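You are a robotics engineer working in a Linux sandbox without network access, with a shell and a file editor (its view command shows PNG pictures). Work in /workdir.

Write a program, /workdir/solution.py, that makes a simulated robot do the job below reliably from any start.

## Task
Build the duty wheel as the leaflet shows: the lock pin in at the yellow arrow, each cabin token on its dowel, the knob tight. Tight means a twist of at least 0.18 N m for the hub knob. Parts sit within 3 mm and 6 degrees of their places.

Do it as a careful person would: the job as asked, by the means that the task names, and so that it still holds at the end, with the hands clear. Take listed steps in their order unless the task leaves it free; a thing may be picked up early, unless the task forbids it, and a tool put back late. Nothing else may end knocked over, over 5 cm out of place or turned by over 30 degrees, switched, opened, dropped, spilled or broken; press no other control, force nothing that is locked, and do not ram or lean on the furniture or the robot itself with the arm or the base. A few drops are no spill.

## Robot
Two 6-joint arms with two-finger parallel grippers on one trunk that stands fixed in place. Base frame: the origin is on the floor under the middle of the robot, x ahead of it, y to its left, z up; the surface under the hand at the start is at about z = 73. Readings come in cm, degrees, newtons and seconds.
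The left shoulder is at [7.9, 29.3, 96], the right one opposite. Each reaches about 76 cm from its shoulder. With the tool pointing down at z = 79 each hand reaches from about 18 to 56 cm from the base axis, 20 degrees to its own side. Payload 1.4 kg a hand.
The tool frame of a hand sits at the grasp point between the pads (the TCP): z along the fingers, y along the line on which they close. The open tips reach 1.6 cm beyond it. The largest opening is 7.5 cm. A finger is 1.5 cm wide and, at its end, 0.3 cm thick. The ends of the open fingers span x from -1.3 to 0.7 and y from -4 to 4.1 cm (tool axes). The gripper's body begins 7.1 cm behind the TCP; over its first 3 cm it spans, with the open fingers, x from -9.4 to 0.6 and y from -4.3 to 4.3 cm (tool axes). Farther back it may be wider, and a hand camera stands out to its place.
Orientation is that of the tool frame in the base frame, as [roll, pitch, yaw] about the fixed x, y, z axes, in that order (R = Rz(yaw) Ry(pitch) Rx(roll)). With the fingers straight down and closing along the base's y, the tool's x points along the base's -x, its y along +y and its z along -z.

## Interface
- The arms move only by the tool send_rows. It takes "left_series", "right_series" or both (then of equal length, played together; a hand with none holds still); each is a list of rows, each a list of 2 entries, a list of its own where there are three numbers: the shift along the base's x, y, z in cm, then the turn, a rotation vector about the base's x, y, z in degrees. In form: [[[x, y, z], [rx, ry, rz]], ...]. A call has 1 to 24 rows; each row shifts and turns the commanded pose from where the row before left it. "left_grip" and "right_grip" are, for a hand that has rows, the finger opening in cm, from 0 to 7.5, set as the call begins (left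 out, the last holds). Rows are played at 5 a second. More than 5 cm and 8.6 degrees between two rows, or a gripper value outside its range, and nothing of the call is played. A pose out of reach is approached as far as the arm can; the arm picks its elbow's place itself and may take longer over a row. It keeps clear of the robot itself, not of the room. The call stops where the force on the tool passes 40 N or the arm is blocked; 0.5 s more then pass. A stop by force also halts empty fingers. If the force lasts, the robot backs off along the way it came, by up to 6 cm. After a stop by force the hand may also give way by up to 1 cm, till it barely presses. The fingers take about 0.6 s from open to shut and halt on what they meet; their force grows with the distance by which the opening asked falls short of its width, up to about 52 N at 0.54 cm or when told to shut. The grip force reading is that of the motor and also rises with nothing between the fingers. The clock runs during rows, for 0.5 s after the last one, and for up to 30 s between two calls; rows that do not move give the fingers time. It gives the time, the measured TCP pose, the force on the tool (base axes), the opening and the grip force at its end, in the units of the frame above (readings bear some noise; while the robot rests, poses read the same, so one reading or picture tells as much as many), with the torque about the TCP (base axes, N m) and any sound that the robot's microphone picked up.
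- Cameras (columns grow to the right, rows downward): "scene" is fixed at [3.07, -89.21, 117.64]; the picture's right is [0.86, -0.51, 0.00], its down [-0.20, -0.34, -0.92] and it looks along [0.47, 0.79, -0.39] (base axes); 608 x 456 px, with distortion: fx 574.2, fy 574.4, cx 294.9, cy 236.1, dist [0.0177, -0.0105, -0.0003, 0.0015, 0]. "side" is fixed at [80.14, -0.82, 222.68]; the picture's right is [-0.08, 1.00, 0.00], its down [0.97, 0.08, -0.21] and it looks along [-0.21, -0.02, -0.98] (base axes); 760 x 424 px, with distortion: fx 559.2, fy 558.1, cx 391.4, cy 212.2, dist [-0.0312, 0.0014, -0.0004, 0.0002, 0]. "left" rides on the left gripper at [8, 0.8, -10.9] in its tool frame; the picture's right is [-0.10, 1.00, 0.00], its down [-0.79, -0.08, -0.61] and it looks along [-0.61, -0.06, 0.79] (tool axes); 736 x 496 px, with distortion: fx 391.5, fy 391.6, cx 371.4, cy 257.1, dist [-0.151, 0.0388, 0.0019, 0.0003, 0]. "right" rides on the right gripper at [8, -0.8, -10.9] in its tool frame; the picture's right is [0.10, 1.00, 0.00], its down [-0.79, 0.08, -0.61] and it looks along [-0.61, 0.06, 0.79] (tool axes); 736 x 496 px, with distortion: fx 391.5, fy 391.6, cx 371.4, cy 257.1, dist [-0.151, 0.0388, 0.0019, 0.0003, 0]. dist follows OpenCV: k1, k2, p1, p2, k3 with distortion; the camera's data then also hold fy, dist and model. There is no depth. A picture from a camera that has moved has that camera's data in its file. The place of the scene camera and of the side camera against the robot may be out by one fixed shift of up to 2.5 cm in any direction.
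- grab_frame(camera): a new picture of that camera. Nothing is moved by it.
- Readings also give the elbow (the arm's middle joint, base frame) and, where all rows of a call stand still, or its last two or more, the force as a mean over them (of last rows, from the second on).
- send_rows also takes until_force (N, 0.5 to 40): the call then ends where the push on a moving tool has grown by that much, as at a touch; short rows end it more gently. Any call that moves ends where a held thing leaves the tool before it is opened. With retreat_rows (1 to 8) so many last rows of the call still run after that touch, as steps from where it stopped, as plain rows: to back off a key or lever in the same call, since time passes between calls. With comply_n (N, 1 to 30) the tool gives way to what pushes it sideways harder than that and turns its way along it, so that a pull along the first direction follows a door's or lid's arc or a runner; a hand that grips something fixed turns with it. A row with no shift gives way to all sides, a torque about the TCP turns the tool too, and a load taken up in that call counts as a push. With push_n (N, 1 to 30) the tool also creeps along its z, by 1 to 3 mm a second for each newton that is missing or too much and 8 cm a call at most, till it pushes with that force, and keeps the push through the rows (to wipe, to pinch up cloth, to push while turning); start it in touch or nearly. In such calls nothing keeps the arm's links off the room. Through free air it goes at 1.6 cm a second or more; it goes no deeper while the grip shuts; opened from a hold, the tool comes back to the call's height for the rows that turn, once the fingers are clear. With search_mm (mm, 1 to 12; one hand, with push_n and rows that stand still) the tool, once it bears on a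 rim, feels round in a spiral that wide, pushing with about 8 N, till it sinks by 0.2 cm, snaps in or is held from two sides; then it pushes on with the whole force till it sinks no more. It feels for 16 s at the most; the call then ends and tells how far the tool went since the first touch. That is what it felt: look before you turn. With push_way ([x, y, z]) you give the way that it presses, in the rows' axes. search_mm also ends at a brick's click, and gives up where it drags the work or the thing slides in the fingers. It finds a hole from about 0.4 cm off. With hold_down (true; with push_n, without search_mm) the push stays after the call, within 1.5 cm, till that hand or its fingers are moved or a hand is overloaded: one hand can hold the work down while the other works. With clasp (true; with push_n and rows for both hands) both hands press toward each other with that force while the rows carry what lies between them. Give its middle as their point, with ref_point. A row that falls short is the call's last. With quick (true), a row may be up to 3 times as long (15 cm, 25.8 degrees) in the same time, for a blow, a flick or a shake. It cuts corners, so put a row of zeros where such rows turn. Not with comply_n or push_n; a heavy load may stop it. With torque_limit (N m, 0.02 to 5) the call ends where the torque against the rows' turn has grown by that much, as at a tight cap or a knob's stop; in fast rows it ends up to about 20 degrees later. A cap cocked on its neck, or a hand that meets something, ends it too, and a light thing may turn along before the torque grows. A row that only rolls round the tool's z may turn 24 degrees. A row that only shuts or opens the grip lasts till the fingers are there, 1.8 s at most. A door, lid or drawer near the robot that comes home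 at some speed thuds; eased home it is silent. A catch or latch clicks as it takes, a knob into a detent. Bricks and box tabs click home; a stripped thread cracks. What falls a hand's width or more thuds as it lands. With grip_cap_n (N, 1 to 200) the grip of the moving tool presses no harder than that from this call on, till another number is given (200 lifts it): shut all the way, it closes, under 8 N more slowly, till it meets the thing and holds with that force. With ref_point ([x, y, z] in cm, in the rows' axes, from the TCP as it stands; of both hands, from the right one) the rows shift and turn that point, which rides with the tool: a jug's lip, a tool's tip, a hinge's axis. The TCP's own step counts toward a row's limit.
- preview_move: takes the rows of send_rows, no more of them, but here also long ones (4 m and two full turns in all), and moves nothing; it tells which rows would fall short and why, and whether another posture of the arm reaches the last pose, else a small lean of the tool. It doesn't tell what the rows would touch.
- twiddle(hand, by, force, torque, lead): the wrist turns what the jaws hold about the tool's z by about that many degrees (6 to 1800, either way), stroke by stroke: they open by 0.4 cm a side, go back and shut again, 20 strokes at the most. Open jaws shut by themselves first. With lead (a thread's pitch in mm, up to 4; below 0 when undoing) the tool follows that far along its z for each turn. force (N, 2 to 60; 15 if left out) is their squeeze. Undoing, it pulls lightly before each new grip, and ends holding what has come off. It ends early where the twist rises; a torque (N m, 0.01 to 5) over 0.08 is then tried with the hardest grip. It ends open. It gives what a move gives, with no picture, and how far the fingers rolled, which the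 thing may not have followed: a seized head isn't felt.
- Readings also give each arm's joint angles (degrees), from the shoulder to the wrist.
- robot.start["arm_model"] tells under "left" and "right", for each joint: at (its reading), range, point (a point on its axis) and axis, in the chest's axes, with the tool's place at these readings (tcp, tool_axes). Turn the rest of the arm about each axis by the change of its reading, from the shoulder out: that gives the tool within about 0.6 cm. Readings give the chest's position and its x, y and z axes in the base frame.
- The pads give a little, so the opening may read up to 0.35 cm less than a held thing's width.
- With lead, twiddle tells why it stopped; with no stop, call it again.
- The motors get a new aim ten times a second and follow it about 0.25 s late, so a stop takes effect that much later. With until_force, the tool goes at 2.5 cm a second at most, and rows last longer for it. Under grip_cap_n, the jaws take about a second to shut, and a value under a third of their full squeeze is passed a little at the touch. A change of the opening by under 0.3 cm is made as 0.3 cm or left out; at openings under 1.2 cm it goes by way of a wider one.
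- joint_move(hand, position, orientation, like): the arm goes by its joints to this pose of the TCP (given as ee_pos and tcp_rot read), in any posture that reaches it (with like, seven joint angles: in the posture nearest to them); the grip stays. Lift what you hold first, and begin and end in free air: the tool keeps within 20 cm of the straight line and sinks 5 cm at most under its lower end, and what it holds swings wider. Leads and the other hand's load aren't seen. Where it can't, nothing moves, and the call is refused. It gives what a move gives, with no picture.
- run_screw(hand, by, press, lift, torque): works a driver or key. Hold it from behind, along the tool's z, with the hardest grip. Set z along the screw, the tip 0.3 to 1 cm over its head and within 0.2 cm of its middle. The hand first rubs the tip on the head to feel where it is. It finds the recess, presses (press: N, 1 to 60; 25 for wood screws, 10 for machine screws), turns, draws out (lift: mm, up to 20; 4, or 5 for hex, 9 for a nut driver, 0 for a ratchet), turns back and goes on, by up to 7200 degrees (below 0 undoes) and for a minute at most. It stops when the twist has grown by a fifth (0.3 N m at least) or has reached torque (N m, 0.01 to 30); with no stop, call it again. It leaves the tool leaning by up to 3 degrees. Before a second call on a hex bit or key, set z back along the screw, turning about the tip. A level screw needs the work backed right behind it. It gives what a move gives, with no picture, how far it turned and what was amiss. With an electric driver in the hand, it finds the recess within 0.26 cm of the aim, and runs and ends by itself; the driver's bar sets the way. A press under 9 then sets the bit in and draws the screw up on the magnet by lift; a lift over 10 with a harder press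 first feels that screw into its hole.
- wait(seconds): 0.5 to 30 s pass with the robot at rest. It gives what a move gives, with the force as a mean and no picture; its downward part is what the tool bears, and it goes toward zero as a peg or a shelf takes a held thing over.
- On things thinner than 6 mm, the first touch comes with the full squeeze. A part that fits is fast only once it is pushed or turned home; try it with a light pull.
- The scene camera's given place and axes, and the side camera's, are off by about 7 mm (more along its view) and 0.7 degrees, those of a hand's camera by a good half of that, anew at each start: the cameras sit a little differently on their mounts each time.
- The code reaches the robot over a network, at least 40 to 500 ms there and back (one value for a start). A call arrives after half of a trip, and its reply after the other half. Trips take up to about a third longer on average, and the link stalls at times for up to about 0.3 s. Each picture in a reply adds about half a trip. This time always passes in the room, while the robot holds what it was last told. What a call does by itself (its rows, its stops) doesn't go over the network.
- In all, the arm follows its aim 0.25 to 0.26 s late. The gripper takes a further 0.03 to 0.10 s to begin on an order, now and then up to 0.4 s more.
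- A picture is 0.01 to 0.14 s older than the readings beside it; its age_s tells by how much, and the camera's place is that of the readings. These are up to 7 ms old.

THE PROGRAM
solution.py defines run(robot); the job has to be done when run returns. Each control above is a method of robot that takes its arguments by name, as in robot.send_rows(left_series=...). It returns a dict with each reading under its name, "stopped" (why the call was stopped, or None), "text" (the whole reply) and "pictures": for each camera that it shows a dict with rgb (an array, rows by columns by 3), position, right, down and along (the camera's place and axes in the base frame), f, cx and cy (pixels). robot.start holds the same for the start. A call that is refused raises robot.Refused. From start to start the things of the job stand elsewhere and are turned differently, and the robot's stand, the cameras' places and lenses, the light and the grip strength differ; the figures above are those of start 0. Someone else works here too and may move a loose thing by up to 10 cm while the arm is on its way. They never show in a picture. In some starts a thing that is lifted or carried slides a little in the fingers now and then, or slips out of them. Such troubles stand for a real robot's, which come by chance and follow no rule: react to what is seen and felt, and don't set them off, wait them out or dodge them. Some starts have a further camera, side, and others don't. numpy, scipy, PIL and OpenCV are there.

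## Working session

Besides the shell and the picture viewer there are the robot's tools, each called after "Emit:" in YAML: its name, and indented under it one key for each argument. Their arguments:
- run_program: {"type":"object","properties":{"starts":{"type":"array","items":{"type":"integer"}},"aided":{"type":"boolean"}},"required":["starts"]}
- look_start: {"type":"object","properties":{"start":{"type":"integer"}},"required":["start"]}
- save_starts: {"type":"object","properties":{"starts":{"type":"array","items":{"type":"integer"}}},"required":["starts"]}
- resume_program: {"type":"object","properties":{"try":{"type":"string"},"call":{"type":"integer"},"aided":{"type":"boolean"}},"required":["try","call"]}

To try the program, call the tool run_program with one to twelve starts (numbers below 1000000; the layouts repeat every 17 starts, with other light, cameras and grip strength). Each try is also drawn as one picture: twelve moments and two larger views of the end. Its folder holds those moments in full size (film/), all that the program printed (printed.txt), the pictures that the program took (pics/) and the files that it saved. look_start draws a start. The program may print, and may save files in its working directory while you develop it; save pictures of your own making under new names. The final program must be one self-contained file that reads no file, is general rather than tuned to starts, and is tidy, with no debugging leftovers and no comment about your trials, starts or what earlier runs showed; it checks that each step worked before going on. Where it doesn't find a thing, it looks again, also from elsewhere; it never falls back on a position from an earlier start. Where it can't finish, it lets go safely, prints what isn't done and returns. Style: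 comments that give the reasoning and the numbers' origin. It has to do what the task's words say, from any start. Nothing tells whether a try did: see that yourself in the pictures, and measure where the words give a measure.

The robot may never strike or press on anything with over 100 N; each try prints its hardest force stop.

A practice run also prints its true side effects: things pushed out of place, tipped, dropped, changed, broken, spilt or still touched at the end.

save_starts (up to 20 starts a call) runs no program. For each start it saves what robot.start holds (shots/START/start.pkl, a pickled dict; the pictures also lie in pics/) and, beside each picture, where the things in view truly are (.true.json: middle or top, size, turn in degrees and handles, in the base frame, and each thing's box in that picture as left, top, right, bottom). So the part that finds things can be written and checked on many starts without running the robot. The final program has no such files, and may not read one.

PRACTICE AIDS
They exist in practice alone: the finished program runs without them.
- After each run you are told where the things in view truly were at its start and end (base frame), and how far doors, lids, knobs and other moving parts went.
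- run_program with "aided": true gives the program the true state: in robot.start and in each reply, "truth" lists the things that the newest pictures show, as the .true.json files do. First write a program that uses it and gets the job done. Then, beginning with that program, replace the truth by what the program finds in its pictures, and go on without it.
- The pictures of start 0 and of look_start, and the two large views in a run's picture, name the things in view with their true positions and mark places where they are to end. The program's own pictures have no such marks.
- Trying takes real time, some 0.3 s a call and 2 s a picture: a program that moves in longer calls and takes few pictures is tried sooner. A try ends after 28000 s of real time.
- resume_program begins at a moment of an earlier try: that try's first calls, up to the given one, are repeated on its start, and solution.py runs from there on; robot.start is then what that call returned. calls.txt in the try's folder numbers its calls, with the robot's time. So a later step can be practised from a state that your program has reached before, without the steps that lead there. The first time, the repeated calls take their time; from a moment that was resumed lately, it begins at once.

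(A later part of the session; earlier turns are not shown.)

```bash
cd /workdir && cat src/80_work.py
```

```text
class Job(Table):
    """Picking parts up and putting them on the wheel."""

    def __init__(self, robot):
        super().__init__(robot)
        self.grasp = None  # the one in use
        self.failures = []  # name, hand and pitch of grasps that came to nothing
        self.near = None  # where the part in work was last
        self.aligned = self.tight = False
        self.knob_height = None

    # ---- planning

    def grasps(self, name):
        """All grasps of a part with their costs: upright is best, and what has failed twice is tried last."""
        for hand, pitch in itertools.product(self.hands, PITCHES):
            failed = sum(entry[:2] == (name, hand.side) and abs(entry[2] - pitch) < 6 for entry in self.failures)
            yield abs(pitch) / 30 + max(failed - 1, 0), Grasp(hand, name, pitch)

    def routes(self, name, start, end):
        """Cost, grasp and the two yaws of each way to take a part from one place to another."""
        solids = self.solids(name)
        for cost, grasp in self.grasps(name):
            takes = grasp.stances(start, solids, grasp.opening, grasp.rise)
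            puts = grasp.stances(end, solids, grasp.width + 1.1, ENTRY[name] - SEAT[name] + 2) if takes else []
            for (take, take_yaw), (put, put_yaw) in itertools.product(takes, puts):
                yield cost + take + put, grasp, take_yaw, put_yaw

    def plan(self, name):
        """The best route to the part's seat, or else to a clear spot from which there is a good one.

        Returns the route and that spot, or None for both where the part is beyond the fingers' reach.
        """
        start, seat = self.loose[name], self.board.at(self.seat(name))

        def cost(route):
            # The disc is best turned to the arrow on its way; what is left has to be turned on the stud.
            return route[0] + (name == "disc") * abs(wrap(start.yaw + route[3] - route[2] - self.board.yaw)) / 60

        def best(a, b):
            return min(self.routes(name, a, b), key=cost, default=(np.inf,))

        direct = best(start.place, seat)
        options = [(direct[0], direct, None)]
        if direct[0] > 4.5:
            for spot in self.clear_spots(name):
                first = best(start.place, spot)
                if first[0] < np.inf:
                    options.append((0.5 * first[0] + best(spot, seat)[0] + 2.5, first, spot))
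        total, route, spot = min(options, key=lambda option: option[0])
        return (route, spot) if total < np.inf else (None, None)

    def above(self, grasp, point, place, axes, rise):
        """Joints for a pose so high over a place, drawn back toward the shoulder as far as reach demands."""
        back = rot_z(bearing(grasp.hand.side, place)) @ [-1, 0, 0]
        for distance in np.arange(0, 8, 0.5):
            q = grasp.hand.joints_for(point, place + rise * UP + distance * back, axes)
            if q is not None:
                return q
        raise Trouble(f"there is no room to move over the {grasp.name}")

    # ---- taking and leaving

    def lift(self, grasp, straight, rise):
        """Go straight up until clear, then on to the whole rise."""
        hand = grasp.hand
        place, axes = hand.pose.at(grasp.foot), hand.pose.axes
        path = [hand.reach(grasp.foot, place + height * UP, axes) for height in np.arange(0.3, straight + 0.5, 0.8)]
        end = self.above(grasp, grasp.foot, place, axes, max(rise, straight + 1))
        hand.follow(path + joint_path(hand.side, path[-1], end)[1:])

    def sight(self, view, name, leeway):
        """A loose part where it was last seen, give or take the leeway, or else wherever it now is nearby."""
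        guess = self.loose.pop(name)
        if name == "disc":
            pose = fit_disc(view, guess, (leeway, leeway, 0.2, 0.4, 0.4, 4))
            pose.score = pose.share
        else:
            pose = fit_part(view, guess, name, leeway, (20, 12, 7, 4, 2.5, 2))
        if pose.score < 0.72:
            nearby = [other for other in self.spot(view, name) if norm(other.place - guess.place) < 16]
            pose = nearby[0] if nearby else pose
        keep(f"{name} {pose.score:.2f}", view, pose)
        if pose.score < 0.42:  # the hand's own shadow costs a dark part up to half its score
            raise Trouble(f"the {name} is not where it was")
        self.loose[name] = pose
        return pose

    def approach(self, grasp, yaw, opening):
        """Come over a part and look at it; False if it or a neighbour has been moved since the plan was made."""
        hand, name = grasp.hand, grasp.name
        self.give_way_to(hand)
        self.travel(hand, self.above(grasp, grasp.foot, self.loose[name].place, grasp.axes(yaw), 6.5), opening)
        before = dict(self.loose)
        view = hand.look()
        self.refresh(view)
        part = self.sight(view, name, 1.0)
        trace("far", part.place, part.score)
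        return all(norm(pose.place - before[other].place) < 2 for other, pose in self.loose.items()
                   if norm(pose.place - part.place) < 18)

    def pick(self, grasp, yaw):
        hand, name, axes = grasp.hand, grasp.name, grasp.axes(yaw)
        part = self.loose[name]
        for height, slack in ((0.7, 0), (0, 1), (0, 1), (0, 1), (0, 1.3), (0, 1.3), (0, 1.7), (0, 2.2)):
            hand.lower(grasp.foot, part.place + height * UP, axes, grasp.rise - height)
            last, part = part, self.sight(hand.look(), name, 0.4)
            if norm(part.place - last.place) > 1.2:
                raise Trouble(f"the {name} has been moved")
            miss = (part.place - hand.pose.at(grasp.foot)) @ rot_z(yaw)
            trace("near", part.place, part.score, "miss", miss + height * UP, "J3 %.0f" % hand.q[2])
            if (np.abs(miss) < slack * np.array([0.22, 0.3, 0.17])).all():
                break
            if height or -0.6 < miss[2] < grasp.height - 0.05:  # the tips touch neither table nor part
                hand.learn()
        else:
            raise Trouble(f"the fingers do not get round the {name}")
        hand.grip(0, 5, grip_cap_n=45)
        trace("grip", hand.opening, hand.reply[hand.side + "_grasp_force"])
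        if not -0.45 < hand.opening - grasp.width < 0.2:  # the pads give up to 0.35 cm
            raise Trouble(f"the fingers missed the {name}")
        grasp.held, grasp.origin = hand.pose.inverse() * part, (part.place, yaw)
        grasp.held.place[1] = 0
        del self.loose[name]
        self.lift(grasp, 3 if name == "pin" else 1.5, 6)
        self.feel(grasp)

    def feel(self, grasp):
        """The fingers go on closing when a part has slipped out of them."""
        if grasp.hand.opening < grasp.width - 0.6:
            raise Trouble(f"the {grasp.name} has slipped out")

    def release(self, grasp):
        """Take the push off first, or the hand would spring on as it lets go."""
        grasp.hand.grip(None, 2)
        grasp.hand.grip(grasp.width + 1.1, 4)
        grasp.held = None
        self.lift(grasp, grasp.rise - 1, 6)

    def carry(self, grasp, place, yaw, rise):
        load = grasp.held.at(lathe(PROFILE[grasp.name] + SHANK * (grasp.name == "pin"), count=24))
        self.travel(grasp.hand, self.above(grasp, grasp.held.place, place, grasp.axes(yaw), rise), load=load)

    def see_held(self, grasp, view, covered=None):
        """Measure how the part sits in the fingers; returns its pose in this view."""
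        name, local = grasp.name, view.within(view.tool)
        self.feel(grasp)
        # The pads centre and square it, but it can slide along them and swing about their axis.
        leeway, best = [0.25, 0.06, 0.25, 0.8, 2.5, 0.8], None
        if name == "disc":
            best = fit_disc(local, grasp.held, [0.3] * 3 + [2, 2, 3])
        for reach in (4, 9, 16, 30) * (name != "disc"):  # a wide search may catch an edge behind it, so it has to do better
            pose = fit(local, grasp.held, lambda pose: part_marks(local, pose, name), leeway,
                       [r for r in (30, 16, 9, 6, 4, 2.5, 2) if r <= reach], covered)
            if best is None or pose.share > best.share + 0.1:
                best = pose
        if name == "knob":
            best = fit(local, best, lambda pose: part_marks(local, pose, name) + bevel_marks(local, pose), leeway, (6, 4, 2.5, 2))
        keep(f"held {best.share:.2f} {best.count}", view, best)
        grasp.held = best
        trace("  held", grasp.held.place - grasp.foot, "up", turn_of(turn_onto(grasp.axes(0).T @ UP, grasp.held.axes[:, 2]))[:2], best.share, best.count)
        return view.tool * best

    def set_down(self, grasp, spot, yaw):
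        hand, name = grasp.hand, grasp.name
        self.carry(grasp, spot, yaw, 5)
        view = hand.look()
        part = self.see_held(grasp, view)
        axes = turn_onto(part.axes[:, 2], UP) @ view.tool.axes
        hand.rehearse(grasp.held.place, spot, axes)
        hand.lower(grasp.held.place, spot, axes, 2.5, 0.3)
        self.loose[name] = Pose([*hand.pose.at(grasp.held.place)[:2], spot[2]], rot_z((hand.pose * grasp.held).yaw))
        self.release(grasp)
        self.sight(hand.look(), name, 0.5)

    def draw_near(self, name):
        """Drag a part that the fingers cannot get round, with their shut tips pressed on its top."""
        part, radius = self.loose[name], PROFILE[name][-1][0]
        hand = self.nearest_first(part.place)[0]
        yaw = bearing(hand.side, part.place)
        grasp, tip = Grasp(hand, name, 47), FINGER[3] * [1, 0, 1]
        inward, axes = rot_z(yaw) @ [-1, 0, 0], grasp.axes(yaw)
        self.grasp = grasp
        self.give_way_to(hand)
        self.travel(hand, self.above(grasp, tip, part.place + 3 * inward, axes, 7), grasp.opening)
        top = self.sight(hand.look(), name, 1.0).place + HEIGHT[name] * UP
        places = [top + inward * distance for distance in np.arange(0.8, radius - 0.3, 0.2)]
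        place = next((place for place in places if hand.joints_for(tip, place, axes) is not None), None)
        if place is None or name == "pin":
            raise Trouble(f"the {name} is out of reach")
        hand.grip(0, 4, grip_cap_n=20)
        hand.rehearse(tip, place, axes)
        hand.lower(tip, place, axes, 2.5, 1.0)  # the arm gives 3 N for each centimetre
        hand.follow([hand.reach(tip, place - UP + distance * inward, axes) for distance in 4 * eased(8)])
        self.loose[name] = Pose(part.place + 3.5 * inward, part.axes)
        self.lift(grasp, 1, 6)

    # ---- putting on

    def red_ring(self, view, name):
        """The stretch of the picture where the red pin shows no edge against the disc's red ring."""
        if name == "pin":
            return grown(silhouette(view, self.board * self.disc, [(1.3, 0.5), (1.3, 0.9)], LOCK[:2]), 4)
        return None

    def aim(self, grasp, wheel=None, touched=True):
        """One look at part and wheel: the wheel's pose, the part's foot on it, and tool axes that set it upright."""
        view = grasp.hand.look()
        part = self.see_held(grasp, view, self.red_ring(view, grasp.name))
        if wheel is None:
            wheel = self.locate(view, grown(silhouette(view, part, PROFILE[grasp.name]), 4), touched)
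        trace("  at", (wheel.local(part.place) - self.seat(grasp.name)) @ wheel.axes.T, "lean", angle_between(part.axes[:, 2], wheel.axes[:, 2]),
              "wheel", wheel.place, wheel.lean, wheel.share, wheel.count, "F", grasp.hand.reply[grasp.hand.side + "_ft_force"], "J3 %.0f" % grasp.hand.q[2])
        return wheel, wheel.local(part.place), turn_onto(part.axes[:, 2], wheel.axes[:, 2]) @ view.tool.axes

    def enter(self, grasp, yaw, known=None):
        """Try the way down in the air until it ends true, then go on down it.

        A part that lands on the rim only rests there lightly, and is tried again a little aside.
        """
        hand, name = grasp.hand, grasp.name
        entry = np.r_[self.seat(name)[:2], ENTRY[name]]
        self.carry(grasp, self.board.at(entry), yaw, 2.8)
        wheel, foot, axes = self.aim(grasp, known, False)
        for shift in TRIES:
            for _ in range(4):
                hand.rehearse(grasp.held.place, wheel.at(entry + shift), axes)
                wheel, foot, axes = self.aim(grasp, known, False)
                if norm((foot - entry - shift)[:2]) < 0.2 and abs(foot[2] - entry[2] - 0.7) < 0.35:
                    break
            hand.lower(grasp.held.place, wheel.at(entry + shift), axes, 2.5, 0.7 if name == "knob" else 1.0)
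            foot = self.aim(grasp, known)[1]
            if foot[2] < ENTRY[name] - (0.13 if name == "knob" else 0.4):
                return wheel, foot[2], axes
            trace("MISSED")
        raise Trouble(f"the {name} did not go in")

    def put_on(self, grasp, yaw, known=None):
        """Enter the part and press it home, rocking it where it catches on the stud's step or a hole's rim."""
        hand, name = grasp.hand, grasp.name
        wheel, height, axes = self.enter(grasp, yaw, known)
        middle, last, stuck = self.seat(name) * [1, 1, 0], np.inf, 0
        while height > SEAT[name] + 0.3 and name != "knob":
            if height < last - 0.25:
                goal = max(height - (1.2 if height > STEP - 0.4 else 4), SEAT[name] - 0.4)
                hand.slide(grasp.held.place, wheel.at(middle + goal * UP), axes, step=0.7)
            elif stuck < 8:
                stuck += 1
                trace("ROCK")
                place, across = wheel.at(middle + (height - 0.8 - 0.12 * stuck) * UP), rot_z(50 * stuck) * 0.3
                hand.follow([hand.reach(grasp.held.place, place + across @ way, axes) for way in ROCKING])
            else:
                raise Trouble(f"the {name} does not go home")
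            last = height
            height = self.aim(grasp, known)[1][2]
        turned = wrap((hand.pose * grasp.held).yaw - wheel.yaw)
        self.release(grasp)
        return turned

    def seated(self, view, name):
        """Whether the view shows the part in its place; the knob may be anywhere along its thread."""
        wheel = self.locate(view)
        seat = self.seat(name) + (0.7 * UP if name == "knob" and not self.tight else 0)
        part = fit_part(view, wheel * Pose(seat), name, 0.3, covered=self.red_ring(view, name))
        keep(f"done {part.score:.2f}", view, part)
        miss = wheel.local(part.place) - seat
        trace("done", name, miss, part.score, part.share, "ray", (part.place - view.place) / norm(part.place - view.place))
        return part.score > 0.5 and norm(miss[:2]) < 0.3 and abs(miss[2]) < 0.3

    def check(self, hand, name):
        """Confirm a part that was just let go; if in doubt, look again from elsewhere."""
        if self.seated(hand.look(), name):
            return
        for yaw in (0, 50, -50):
            view = self.overlook(hand, self.board.at(self.seat(name)), 24, yaw)
            if view and self.seated(view, name):
                return
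        self.built.remove(name)
        self.dropped.add(name)
        raise Trouble(f"the {name} did not stay in its place")

    # ---- the disc

    def measure_disc(self, view):
        """Fit board and disc each by itself, to learn how the disc is turned on its stud."""
        reaches = (14, 9, 6, 4, 2.5, 2)
        rough = fit(view, self.board * self.disc, lambda pose: mounted_rim_marks(view, pose), [0.5, 0.5, 0.3, 0.5, 0.5, 1], (25, 12, 6))
        disc = fit(view, rough * self.disc.inverse(), lambda pose: self.wheel_marks(view, pose)[1], [0.5, 0.5, 0.3, 0.5, 0.5, 3], reaches)
        board = fit(view, Pose(disc.place, self.board.axes), lambda pose: self.wheel_marks(view, pose)[0],
                    [0.15, 0.15, 0.25, 0.4, 0.4, 1.5], reaches)
        keep("disc", view, disc, board)
        seen = board.inverse() * disc * self.disc
        trace("disc", seen.place, seen.yaw, seen.lean, disc.share, disc.count, board.share, board.count, board.spread)
        if min(disc.share, board.share) < 0.6 or norm(seen.place - SEAT["disc"] * UP) > 0.6:
            raise Trouble("the disc is not down on its stud")
        self.board = Pose([*board.place[:2], BOARD_TOP], rot_z(board.yaw))
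        self.disc = Pose(SEAT["disc"] * UP, rot_z(seen.yaw))
        return board * seen

    def twisting_stance(self, name):
        """The grasp that can turn a part on the stud through the widest angle, and its least and greatest yaw."""
        place, solids = self.board.at(self.seat(name)), self.solids(name)
        options = []
        for cost, grasp in self.grasps(name):
            yaws = sorted(yaw for cost, yaw in grasp.stances(place, solids, grasp.opening, grasp.rise) if cost < 2.4)
            for run in np.split(yaws, np.flatnonzero(np.diff(yaws) > 11) + 1):
                if len(run) > 4:
                    options.append((min(run[-1] - run[0], 150) - 30 * cost, grasp, run[0], run[-1]))
        if not options:
            raise Trouble(f"no hand can turn the {name}")
        return max(options, key=lambda option: option[0])[1:]

    def turn_disc(self):
        grasp, low, high = self.twisting_stance("disc")
        self.grasp, hand = grasp, grasp.hand
        self.give_way_to(hand)
        for _ in range(8):
            by = float(np.clip(-self.disc.yaw, low - high, high - low))
            yaw = (low + high - by) / 2
            place = self.board.at(self.seat("disc"))
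            self.travel(hand, self.above(grasp, grasp.foot, place, grasp.axes(yaw), 7), grasp.opening, but="disc")
            disc = self.measure_disc(hand.look())
            self.aligned = abs(self.disc.yaw) < 0.7
            if self.aligned:
                return
            by = float(np.clip(-self.disc.yaw, low - high, high - low))
            hand.lower(grasp.foot, disc.place + 0.2 * UP, grasp.axes(yaw), 4.2)
            hand.learn()
            hand.grip(0, 5, grip_cap_n=20)
            start = hand.pose
            hand.twist(grasp.foot, start.at(grasp.foot), start.axes, by, step=5)
            turned = turn_of(hand.pose.axes @ start.axes.T)[2]
            trace("turned", by, turned)
            self.disc = Pose(self.disc.place, rot_z(turned) @ self.disc.axes)
            self.release(grasp)
        raise Trouble("the red hole does not come to the arrow")

    # ---- the knob

    def see_knob(self, hand, height):
        """The knob's foot and its height over the board, from between the open fingers."""
        view = hand.look()
        wheel = self.locate(view)
        knob = fit_part(view, wheel * Pose(height * UP), "knob", 0.3)
        keep(f"knob {knob.score:.2f}", view, knob)
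        foot = wheel.local(knob.place)
        trace("knob", foot, knob.score, knob.share, "board", self.board.place, self.board.yaw)
        if knob.share < 0.5 or norm(foot[:2]) > 0.5:
            self.check(hand, "knob")
            raise Trouble("the knob was lost from sight")
        return wheel.at(foot[2] * UP), foot[2]

    def screw_knob(self):
        """Run the knob down its thread stroke by stroke, then tighten it.

        The grip serves as a slip clutch.  At 8 N it lets go at some 0.15 N m, far too little to turn
        the board along; at 28 N it passes 0.4 N m, twice what is asked.
        """
        grasp, low, high = self.twisting_stance("knob")
        self.grasp, hand = grasp, grasp.hand
        stroke, middle = min(high - low, 180), (low + high) / 2
        point = grasp.foot - 0.25 * grasp.axes(0).T @ UP  # a little higher than for carrying, well clear of the hub
        first = grasp.axes(middle + stroke / 2)
        trace("screw", hand.side, grasp.pitch, low, high)
        self.give_way_to(hand)
        self.travel(hand, self.above(grasp, point, self.board.at(4.8 * UP), first, 4.5), 5.4, but="knob")
        place, height = self.see_knob(hand, self.knob_height)
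        hand.lower(point, place, first, 3.2)
        # What the hand misses by at the start of a stroke, and what it is forced aside by in its course.
        lead, drift = np.zeros(3), np.zeros(3)
        for _ in range(int(3600 / stroke)):  # the knob needs six turns
            place, self.knob_height = self.see_knob(hand, self.knob_height)
            miss = place - hand.pose.at(point)
            trace("   miss", miss)
            if norm(miss) > 0.7:
                hand.lower(point, place, first, 3.2)
                continue
            lead += 0.5 * miss
            hand.grip(0, 4, grip_cap_n=8)
            if abs(hand.opening - grasp.width) > 0.3:
                raise Trouble("the fingers missed the knob")
            sink = THREAD * stroke / 360 * UP
            hand.twist(point, place, first, -stroke, drift - sink)
            drift += 0.5 * (hand.pose.at(point) - place - drift) * [1, 1, 0]
            trace("   stroke", drift, "F", hand.reply[hand.side + "_ft_force"], "T", hand.reply[hand.side + "_wrist_torque"], hand.reply[hand.side + "_grasp_force"])
            hand.grip(5.4, 2)
            self.knob_height -= sink[2] * (self.knob_height > SEAT["knob"])
            if self.knob_height > SEAT["knob"] + 0.1:
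                hand.twist(point, place + drift, rot_z(-stroke) @ first, stroke, lead - drift - sink)
            elif self.tighten(grasp, point, place + drift / 2, grasp.axes(middle + 15)):
                self.tight = True
                self.release(grasp)
                return self.check(hand, "knob")
            else:
                hand.twist(point, place + drift / 2, grasp.axes(middle - 5), stroke / 2 + 5, lead - drift / 2 - sink)
        raise Trouble("the knob does not come tight")

    def tighten(self, grasp, point, place, axes):
        """A short turn with a firm grip; True if the twist then shows that the knob is tight."""
        hand = grasp.hand
        start = hand.pose
        hand.twist(point, start.at(point), start.axes, turn_of(axes @ start.axes.T)[2], place - start.at(point))
        hand.grip(0, 6, grip_cap_n=28)
        for turned, by in ((0, -20), (-20, -10)):  # the twist rises by 0.02 N m a degree
            hand.twist(point, place, rot_z(turned) @ axes, by, step=2.5)
            twist = hand.reply[hand.side + "_wrist_torque"][2]
            trace("   TWIST", hand.reply[hand.side + "_wrist_torque"], "lag", turn_of(hand.pose.axes @ (rot_z(turned + by) @ axes).T), hand.reply[hand.side + "_grasp_force"])
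            if twist < 0.22 and not turned:  # friction alone reads up to 0.1
                break
        if twist < 0.3:
            hand.grip(5.4, 3)
        return twist >= 0.3

    # ---- the steps in their order

    def add(self, name):
        """Take the part one step toward its seat."""
        if name not in self.loose:
            self.search(name, self.near)
        self.near = self.loose[name].place
        route, spot = self.plan(name)
        if route is None:
            trace("=====", name, "DRAG")
            return self.draw_near(name)
        cost, grasp, take_yaw, put_yaw = route
        self.grasp, hand, known = grasp, grasp.hand, None
        trace("=====", name, cost, hand.side, grasp.pitch, take_yaw, put_yaw, spot)
        if name == "disc" and spot is None:
            # The disc will hide the board from this hand's camera, so the way down is tried without it.
            self.give_way_to(hand)
            place = self.board.at(ENTRY[name] * UP)
            self.travel(hand, self.above(grasp, grasp.foot, place, grasp.axes(put_yaw), 2.7), grasp.opening)
            hand.rehearse(grasp.foot, place, grasp.axes(put_yaw))
            known = self.locate(hand.look())
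        if not self.approach(grasp, take_yaw, grasp.opening):
            return
        self.pick(grasp, take_yaw)
        if spot is not None:
            return self.set_down(grasp, spot, put_yaw)
        turned = self.put_on(grasp, put_yaw, known)
        self.built.append(name)
        self.knob_height = 4.8
        if name == "disc":
            self.disc = Pose(SEAT[name] * UP, rot_z(turned))
            self.measure_disc(hand.look())
        else:
            self.check(hand, name)

    def recover(self):
        """Get the hand clear and empty after a step has gone wrong."""
        grasp, self.grasp = self.grasp, None
        if grasp is not None:
            hand, name = grasp.hand, grasp.name
            self.failures.append((name, hand.side, grasp.pitch))
            self.aligned &= name != "pin"
            holding = grasp.held is not None and hand.opening > grasp.width - 0.6
            if not holding:
                if grasp.held is not None:
                    self.near, grasp.held = hand.pose.at(grasp.foot), None
                    self.dropped.add(name)
                hand.grip(grasp.opening)
            foot = hand.pose.at(grasp.foot)
            on_stud = norm(self.board.local(foot)[:2]) < 3
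            self.lift(grasp, max(BOARD_TOP + 5.5 - foot[2], 0.5) if on_stud else 3, 5)
            if holding:
                self.grasp = grasp
                self.set_down(grasp, *grasp.origin)
        for hand in self.hands:
            if hand.astray:
                self.park(hand)
                hand.regain()
        if self.lost:
            self.find_wheel()

    def next_step(self):
        """What the leaflet asks for next, in words and as a call; None when the wheel is built."""
        for name in ORDER:
            if name == "pin" and name not in self.built and not self.aligned:
                return "turn the red hole to the arrow", self.turn_disc
            if name not in self.built:
                return f"put on the {name}", functools.partial(self.add, name)
        return None if self.tight else ("tighten the knob", self.screw_knob)

    def build(self):
        attempts, mend = collections.Counter(), False
        while step := self.next_step():
            words, action = step
            attempts[words] += 1
            if attempts[words] > 9:
                raise Trouble(f"nine attempts to {words} have failed")
            try:
                if mend:
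                    self.recover()
                mend, self.grasp = False, None
                checkpoint(self, f"{words.split()[-1]}{attempts[words]}")
                action()
            except Trouble as trouble:
                trace("TROUBLE", trouble)
                mend = True


THREAD = 0.125  # the knob sinks by so many cm a turn
# Sideways shifts (cm) of the tries to enter a part.  Its chamfer takes up 0.14, so rings 0.17 apart leave no gap.
TRIES = [rot_z(angle) @ [radius, 0, 0] for radius, angles in
         ((0, (0, 0)), (0.17, (0, 180, 60, 240, 120, 300)), (0.34, range(0, 360, 40))) for angle in angles]
ROCKING = [np.array([x, y, 0]) for x, y in ((0, 0), (1, 0), (1, 0), (0, 0), (-1, 0), (-1, 0), (0, 0),
                                            (0, 1), (0, 1), (0, 0), (0, -1), (0, -1), (0, 0))]
```

```bash
cd /workdir && cat src/30_things.py src/50_calibrate.py
```

```text
# ------------------------------------------------------------------- things
# All sizes (cm) are measured from hand-camera pictures.  Round parts are given as
# profiles of (radius, height above their foot).

TOKENS = ["blue", "yellow", "red", "green", "purple", "orange"]  # leaflet: clockwise from the arrow
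PROFILE = {name: [(2.08, 0), (2.08, 1.47), (2.05, 1.5)] for name in TOKENS}
PROFILE.update(spacer=[(2.5, 0), (2.5, 0.9)], collar=[(1.38, 0), (1.38, 0.8)],
               knob=[(1.7, 0), (1.7, 1.7), (1.2, 2.2)], pin=[(0.9, 2.6), (0.9, 5.2), (0.6, 5.5)],
               disc=[(10, 0), (10, 0.8)])
HEIGHT = {**{name: profile[-1][1] for name, profile in PROFILE.items()}, "disc": 2.4}
COLOUR = {**{name: name for name in TOKENS},
          "spacer": "black", "knob": "black", "collar": "brass", "pin": "red", "disc": "cream"}
HUB = [(1.6, 0.8), (1.6, 2.4)]
DOWEL = [(0.4, 0.8), (0.4, 1.58), (0.3, 1.68)]
SHANK = [(0.45, 0), (0.45, 2.6)]
BORE = 0.54
BOARD_TOP = TABLE + 1.4  # the board is 1.2 thick and stands on pads
# The board's frame has its origin on its top face and y toward the arrow; in the
# disc's frame y points to the red hole, so the two agree once the disc is locked.
STUD = [(0.5, 0), (0.5, 5.05)]
LOCK = np.array([0, 8.6, 0.0])


def dowel_of(token):
    return rot_z(-30 - 60 * TOKENS.index(token)) @ [0, 6.6, 0]


def board_marks(view, pose, rim_only=False):
    """The board's outline, its five ticks, its arrow and its six holes."""
    eye, key = pose.local(view.place), view.lightness(0)
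    marks = []
    for quarter in map(rot_z, range(0, 360, 90)):
        # On a side that faces the camera the outline is the foot, which shadows blur.
        near = (eye @ quarter)[1] > 15
        marks.append(Marks(*line(quarter @ [-14.5, 15, -1.2 * near], quarter @ [14.5, 15, -1.2 * near], 40),
                           key, 0.1, 0.3 if near else 1.0))
    if rim_only:
        return marks
    printed = []
    for sixth in map(rot_z, range(60, 360, 60)):
        printed += [line(sixth @ [0.1, 10.4, 0], sixth @ [0.1, 14.45, 0], 11),
                    line(sixth @ [-0.1, 14.45, 0], sixth @ [-0.1, 10.4, 0], 11),
                    line(sixth @ [0.03, 14.6, 0], sixth @ [-0.03, 14.6, 0], 3),
                    line(sixth @ [-0.03, 10.26, 0], sixth @ [0.03, 10.26, 0], 3)]
    arrow = np.array([[0, 10.42, 0], [1.8, 14.38, 0], [-1.8, 14.38, 0]])
    for a, b in zip(arrow, np.roll(arrow, -1, 0)):
        printed.append(line(0.9 * a + 0.1 * b, 0.1 * a + 0.9 * b, 12))
    holes = [circle(0.6, 0, 10, (rot_z(a) @ LOCK)[:2]) for a in range(0, 360, 60)]
    return marks + [Marks(*joined(printed), key, 0.1), Marks(*joined(holes), -key, 0.1, 0.3)]


def rim_marks(view):
    """The edge of the disc's cream face."""
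    return [Marks(*circle(10, 0.8, 150), view.lightness(2), 0.12)]


def mounted_rim_marks(view, pose):
    """The disc's outline on the board.  Its side may be lit like its face, but is never green."""
    points, tangents = circle(10, 0.8, 150)
    near = points[:, :2] @ pose.local(view.place)[:2] > 100
    return [Marks(points[~near], tangents[~near], view.lightness(2), 0.12),
            Marks(points[near] * [1, 1, 0], tangents[near], view.channels()[0], 0.08)]


def face_marks(view, pose):
    """The red ring and the dowels, which are warmer in colour than the face."""
    warmth = view.lightness(0) - view.lightness(2)
    dowels = joined([outline(view, pose, DOWEL, dowel_of(name)[:2]) for name in TOKENS])
    return [Marks(*circle(1.04, 0.8, 24, LOCK[:2]), warmth, 0.2), Marks(*dowels, warmth, 0.08)]


def hub_marks(view, pose):
    return [Marks(*outline(view, pose, HUB), view.lightness(0) - view.lightness(2), 0.08)]


def disc_marks(view, pose):
    bore = Marks(*circle(BORE, 2.4, 16), -view.lightness(0), 0.2)
    return rim_marks(view) + face_marks(view, pose) + hub_marks(view, pose) + [bore]


def part_marks(view, pose, name):
    """The outline of a small part, found where its colour ends."""
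    colour = COLOUR[name]
    return [Marks(*outline(view, pose, PROFILE[name], spacing=2.5), view.contrast(colour), 0.13)]


def bevel_marks(view, pose):
    """The two edges of the knob's bevel on the camera's side; its outline alone hardly shows how it leans."""
    eye = pose.local(view.place)[:2]
    points, tangents = joined([circle(radius, z, 60) for radius, z in PROFILE["knob"][1:]])
    near = points[:, :2] @ eye > 0.35 * norm(eye)
    return [Marks(points[near], tangents[near], view.channels()[2], 0.04, either_way=True)]


def find_board(view):
    """Rough pose of the board, up to quarter turns, as the best fitting dark green square."""
    green, seen = view.plan(view.mask("board"), BOARD_TOP)
    evidence = np.float32((2 * green - 1) * seen)
    steps = np.arange(-24, 24.1, CELL)
    cells = np.stack(np.meshgrid(steps, steps, [0.0]), -1)[:, :, 0]
    best = (0, None)
    for yaw in range(0, 90, 3):
        extent = np.abs(cells @ rot_z(yaw)).max(-1)
        # The middle counts for nothing, because the disc may lie there.
        template = (extent < 15) * (np.linalg.norm(cells, axis=-1) > 10.5) - 1.0 * (extent > 15) * (extent < 17)
        _, score, _, (column, row) = cv2.minMaxLoc(cv2.filter2D(evidence, -1, np.float32(template),
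                                                                borderType=cv2.BORDER_CONSTANT))
        if score > best[0]:
            best = (score, Pose(GRID[row, column] + BOARD_TOP * UP, rot_z(yaw)))
    return best[1] if best[0] * CELL ** 2 > 150 else None  # a whole board scores about 700 cm^2


def fit_board(view, guess, covered=None):
    """Exact pose of the board from a guess that is good to some 2 cm and 5 degrees."""
    rough = fit(view, guess, lambda pose: board_marks(view, pose, True), [2, 2, 1.5, 3, 3, 4], (30, 18, 10), covered)
    return fit(view, rough, lambda pose: board_marks(view, pose), [2, 2, 1.5, 3, 3, 4], (10, 7, 4, 2.5, 2), covered)


def search_board(view, covered=None):
    """Exact pose of the board with no guess; the arrow and ticks tell the four quarter turns apart."""
    rough = find_board(view)
    if rough is None:
        return None
    fits = [fit_board(view, Pose(rough.place, rot_z(a) @ rough.axes), covered) for a in range(0, 360, 90)]
    best = max(fits, key=lambda pose: pose.count + 200 * arrow_share(view, pose))
    return best if best.share > 0.6 else None


def arrow_share(view, pose):
    inside = pose.at([[x, y, 0] for x in (-0.4, 0, 0.4) for y in (12.2, 13, 13.8)])
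    return float((sample(view.mask("yellow"), view.project(inside)) * view.sees(inside)).mean())


def silhouette(view, pose, profile, middle=(0, 0)):
    return paint(view, np.zeros_like(view.hidden), pose.at(lathe(profile, middle, 24)))


def likeness(view, pose, name):
    """From 0 to 1: how well the part's colour fills its outline and stops there."""
    inside = silhouette(view, pose, PROFILE[name])
    band = grown(inside, 5) - grown(inside, 2)
    free, colour = 1 - view.hidden, view.mask(COLOUR[name])
    whole = view.sees(pose.at(lathe(PROFILE[name], count=24))).mean()
    if whole < 0.5 or not (band * free).any():
        return 0.0
    filled = (colour * inside * free).sum() / max((inside * free).sum(), 1)
    spilt = (colour * band * free).sum() / (band * free).sum()
    return float(min(filled / 0.6, 1) * (1 - 0.6 * spilt) * pose.share * min(whole / 0.8, 1))  # lettering takes up to 40 %


def fit_part(view, guess, name, leeway=1.0, reaches=(8, 5, 3, 2), covered=None):
    """A part that stands upright on a level which the arm knows to 2 mm."""
    pose = fit(view, guess, lambda pose: part_marks(view, pose, name), [leeway, leeway, 0.2, 0.3, 0.3, 1], reaches, covered)
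    pose.score = likeness(view, pose, name)
    return pose


def spot_parts(view, name, level=TABLE):
    """All patches that could be this part standing on that level, best first."""
    mask = np.uint8(view.mask(COLOUR[name]) * (1 - view.hidden))
    mask = cv2.morphologyEx(cv2.morphologyEx(mask, cv2.MORPH_OPEN, np.ones((2, 2))), cv2.MORPH_CLOSE, np.ones((5, 5)))
    _, _, stats, middles = cv2.connectedComponentsWithStats(mask)
    height = (PROFILE[name][0][1] + PROFILE[name][-1][1]) / 2
    found = []
    for area, middle in zip(stats[1:, cv2.CC_STAT_AREA], middles[1:]):
        place = view.on_level(middle, level + height) if area > 40 else None
        if place is not None and on_table(place):
            guess = Pose(place - height * UP)
            if 0.3 < area / max(silhouette(view, guess, PROFILE[name]).sum(), 1) < 2.2:
                found.append(fit_part(view, guess, name))
    return sorted(found, key=lambda pose: -pose.score)


def on_table(place):
    """Within the stretch that the arms can work on."""
    return 14 < place[0] < 88 and abs(place[1]) < 66


def fit_disc(view, guess, leeway=(2, 2, 0.3, 0.5, 0.5, 5), covered=None):
    rough = fit(view, guess, lambda _: rim_marks(view), leeway, (25, 12, 6), covered)
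    return fit(view, rough, lambda pose: disc_marks(view, pose), leeway, (8, 5, 3, 2), covered)


def spot_disc(view, level=TABLE):
    """The disc as a cream circle, turned to where its rim shows the red ring."""
    cream, seen = view.plan(view.mask("cream"), level + 0.8)
    steps = np.arange(-13, 13.1, CELL)
    radius = np.hypot(*np.meshgrid(steps, steps))
    template = np.float32(1.0 * (radius < 10) - 1.0 * (radius > 10) * (radius < 13))
    match = cv2.filter2D(np.float32((2 * cream - 1) * seen), -1, template, borderType=cv2.BORDER_CONSTANT)
    _, score, _, (column, row) = cv2.minMaxLoc(match)
    if score * CELL ** 2 < 230:  # a whole disc scores about 500 cm^2
        return None
    rough = fit(view, Pose(GRID[row, column] + level * UP), lambda _: rim_marks(view),
                [2, 2, 0.3, 0.5, 0.5, 1], (20, 10, 5, 3))
    ring = circle(0.82, 0.8, 16, LOCK[:2])[0]
    yaws = np.arange(0, 360, 1.5)
    redness = [sample(view.mask("red"), view.project(rough.at(ring @ rot_z(a).T))).mean() for a in yaws]
    if max(redness) < 0.3:
        return None
    pose = fit_disc(view, Pose(rough.place, rough.axes @ rot_z(yaws[np.argmax(redness)])))
    pose.score = pose.share
    return pose


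# -------------------------------------------------------------- calibration

PARK = {"left": np.array([10.0, 0, 100, 70, 0, 0]), "right": np.array([-15.0, 0, 100, 70, 0, 0])}
# Views of the board that spread over reach, height and wrist angle: distance, yaw, pitch.
BOARD_VIEWS = [(36, 0, 10), (31, 50, 0), (26, 0, -5), (31, -50, 0), (26, -20, 28), (36, 15, 35)]


def bearing(side, place):
    return heading(np.asarray(place)[:2] - SHOULDER[side][:2])


def viewpoint(hand, target, distance, yaw=0.0, pitch=0.0):
    """Joints that show a target in the picture's upper half, clear of the fingers.

    yaw counts from the target's bearing.  Both angles give way until the pose is in reach.
    """
    sight = hand.lens_place + distance * (rot_y(-18) @ UP)
    choices = sorted(itertools.product(range(0, 61, 10), range(-30, 51, 5)), key=lambda c: c[0] + 1.5 * abs(c[1]))
    for less, more in choices:
        axes = tool_axes(bearing(hand.side, target) + np.sign(yaw) * max(abs(yaw) - less, 0), pitch + more)
        q = hand.joints_for(sight, np.asarray(target, float), axes)
        # The fingertips stay 4 cm above the stud, and the camera in front of the robot's deck.
        if q is not None and pitch + more < 52:
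            tool = Pose(*forward(hand.side, q))
            if tool.at(TIP)[2] > 83.5 and tool.at(hand.lens_place)[0] > 19:
                return q
    return None


def calibrate(hands, sightings):
    """Find each joint's offset, each camera's turn on its mount and the board's pose.

    A sighting is a hand, its readings and the board's pose in its tool frame.  The board is
    level and of known height, and all sightings of both hands have to agree on where it is.
    """
    hand, read, seen = sightings[0]
    first = Pose(*forward(hand.side, read + hand.offsets)) * seen

    def board_of(x):
        return Pose([*(first.place[:2] + x[:2]), BOARD_TOP], rot_z(first.yaw + x[2]))

    def misses(x):
        board, rows = board_of(x), []
        for hand, read, seen in sightings:
            own = x[3:].reshape(-1, 9)[hands.index(hand)]
            place, axes = forward(hand.side, read + own[:6])
            true_axes = board.axes @ seen.axes.T
            rows.append(np.r_[board.place - true_axes @ seen.place - place,
                              turn_of(true_axes @ (axes @ turn(own[6:])).T)])
        # A sighting is good to 1 mm and 0.2 degrees; joints are out by up to 3 degrees, cameras by 0.5.
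        return np.r_[(rows / np.array([0.1] * 3 + [0.2] * 3)).ravel(),
                     (x[3:].reshape(-1, 9) / ([3.0] * 6 + [0.5] * 3)).ravel()]

    x = least_squares(misses, np.zeros(3 + 9 * len(hands))).x
    solved = least_squares(misses, x, loss="soft_l1")
    for hand, own in zip(hands, solved.x[3:].reshape(-1, 9)):
        hand.offsets = own[:6]
        hand.lens_place, hand.lens_axes = turn(own[6:]) @ hand.lens_place, turn(own[6:]) @ hand.lens_axes
    return board_of(solved.x), solved.fun[:6 * len(sightings)].reshape(-1, 6)


def fixed_view(picture):
    """The view of a camera that stands in the room; good to some centimetres only."""
    u, _, vt = np.linalg.svd(np.c_[picture["right"], picture["down"], picture["along"]])
    view = View(picture, np.array(picture["position"], float), u @ vt)
    view.rgb *= table_gain(view)
    return view
```

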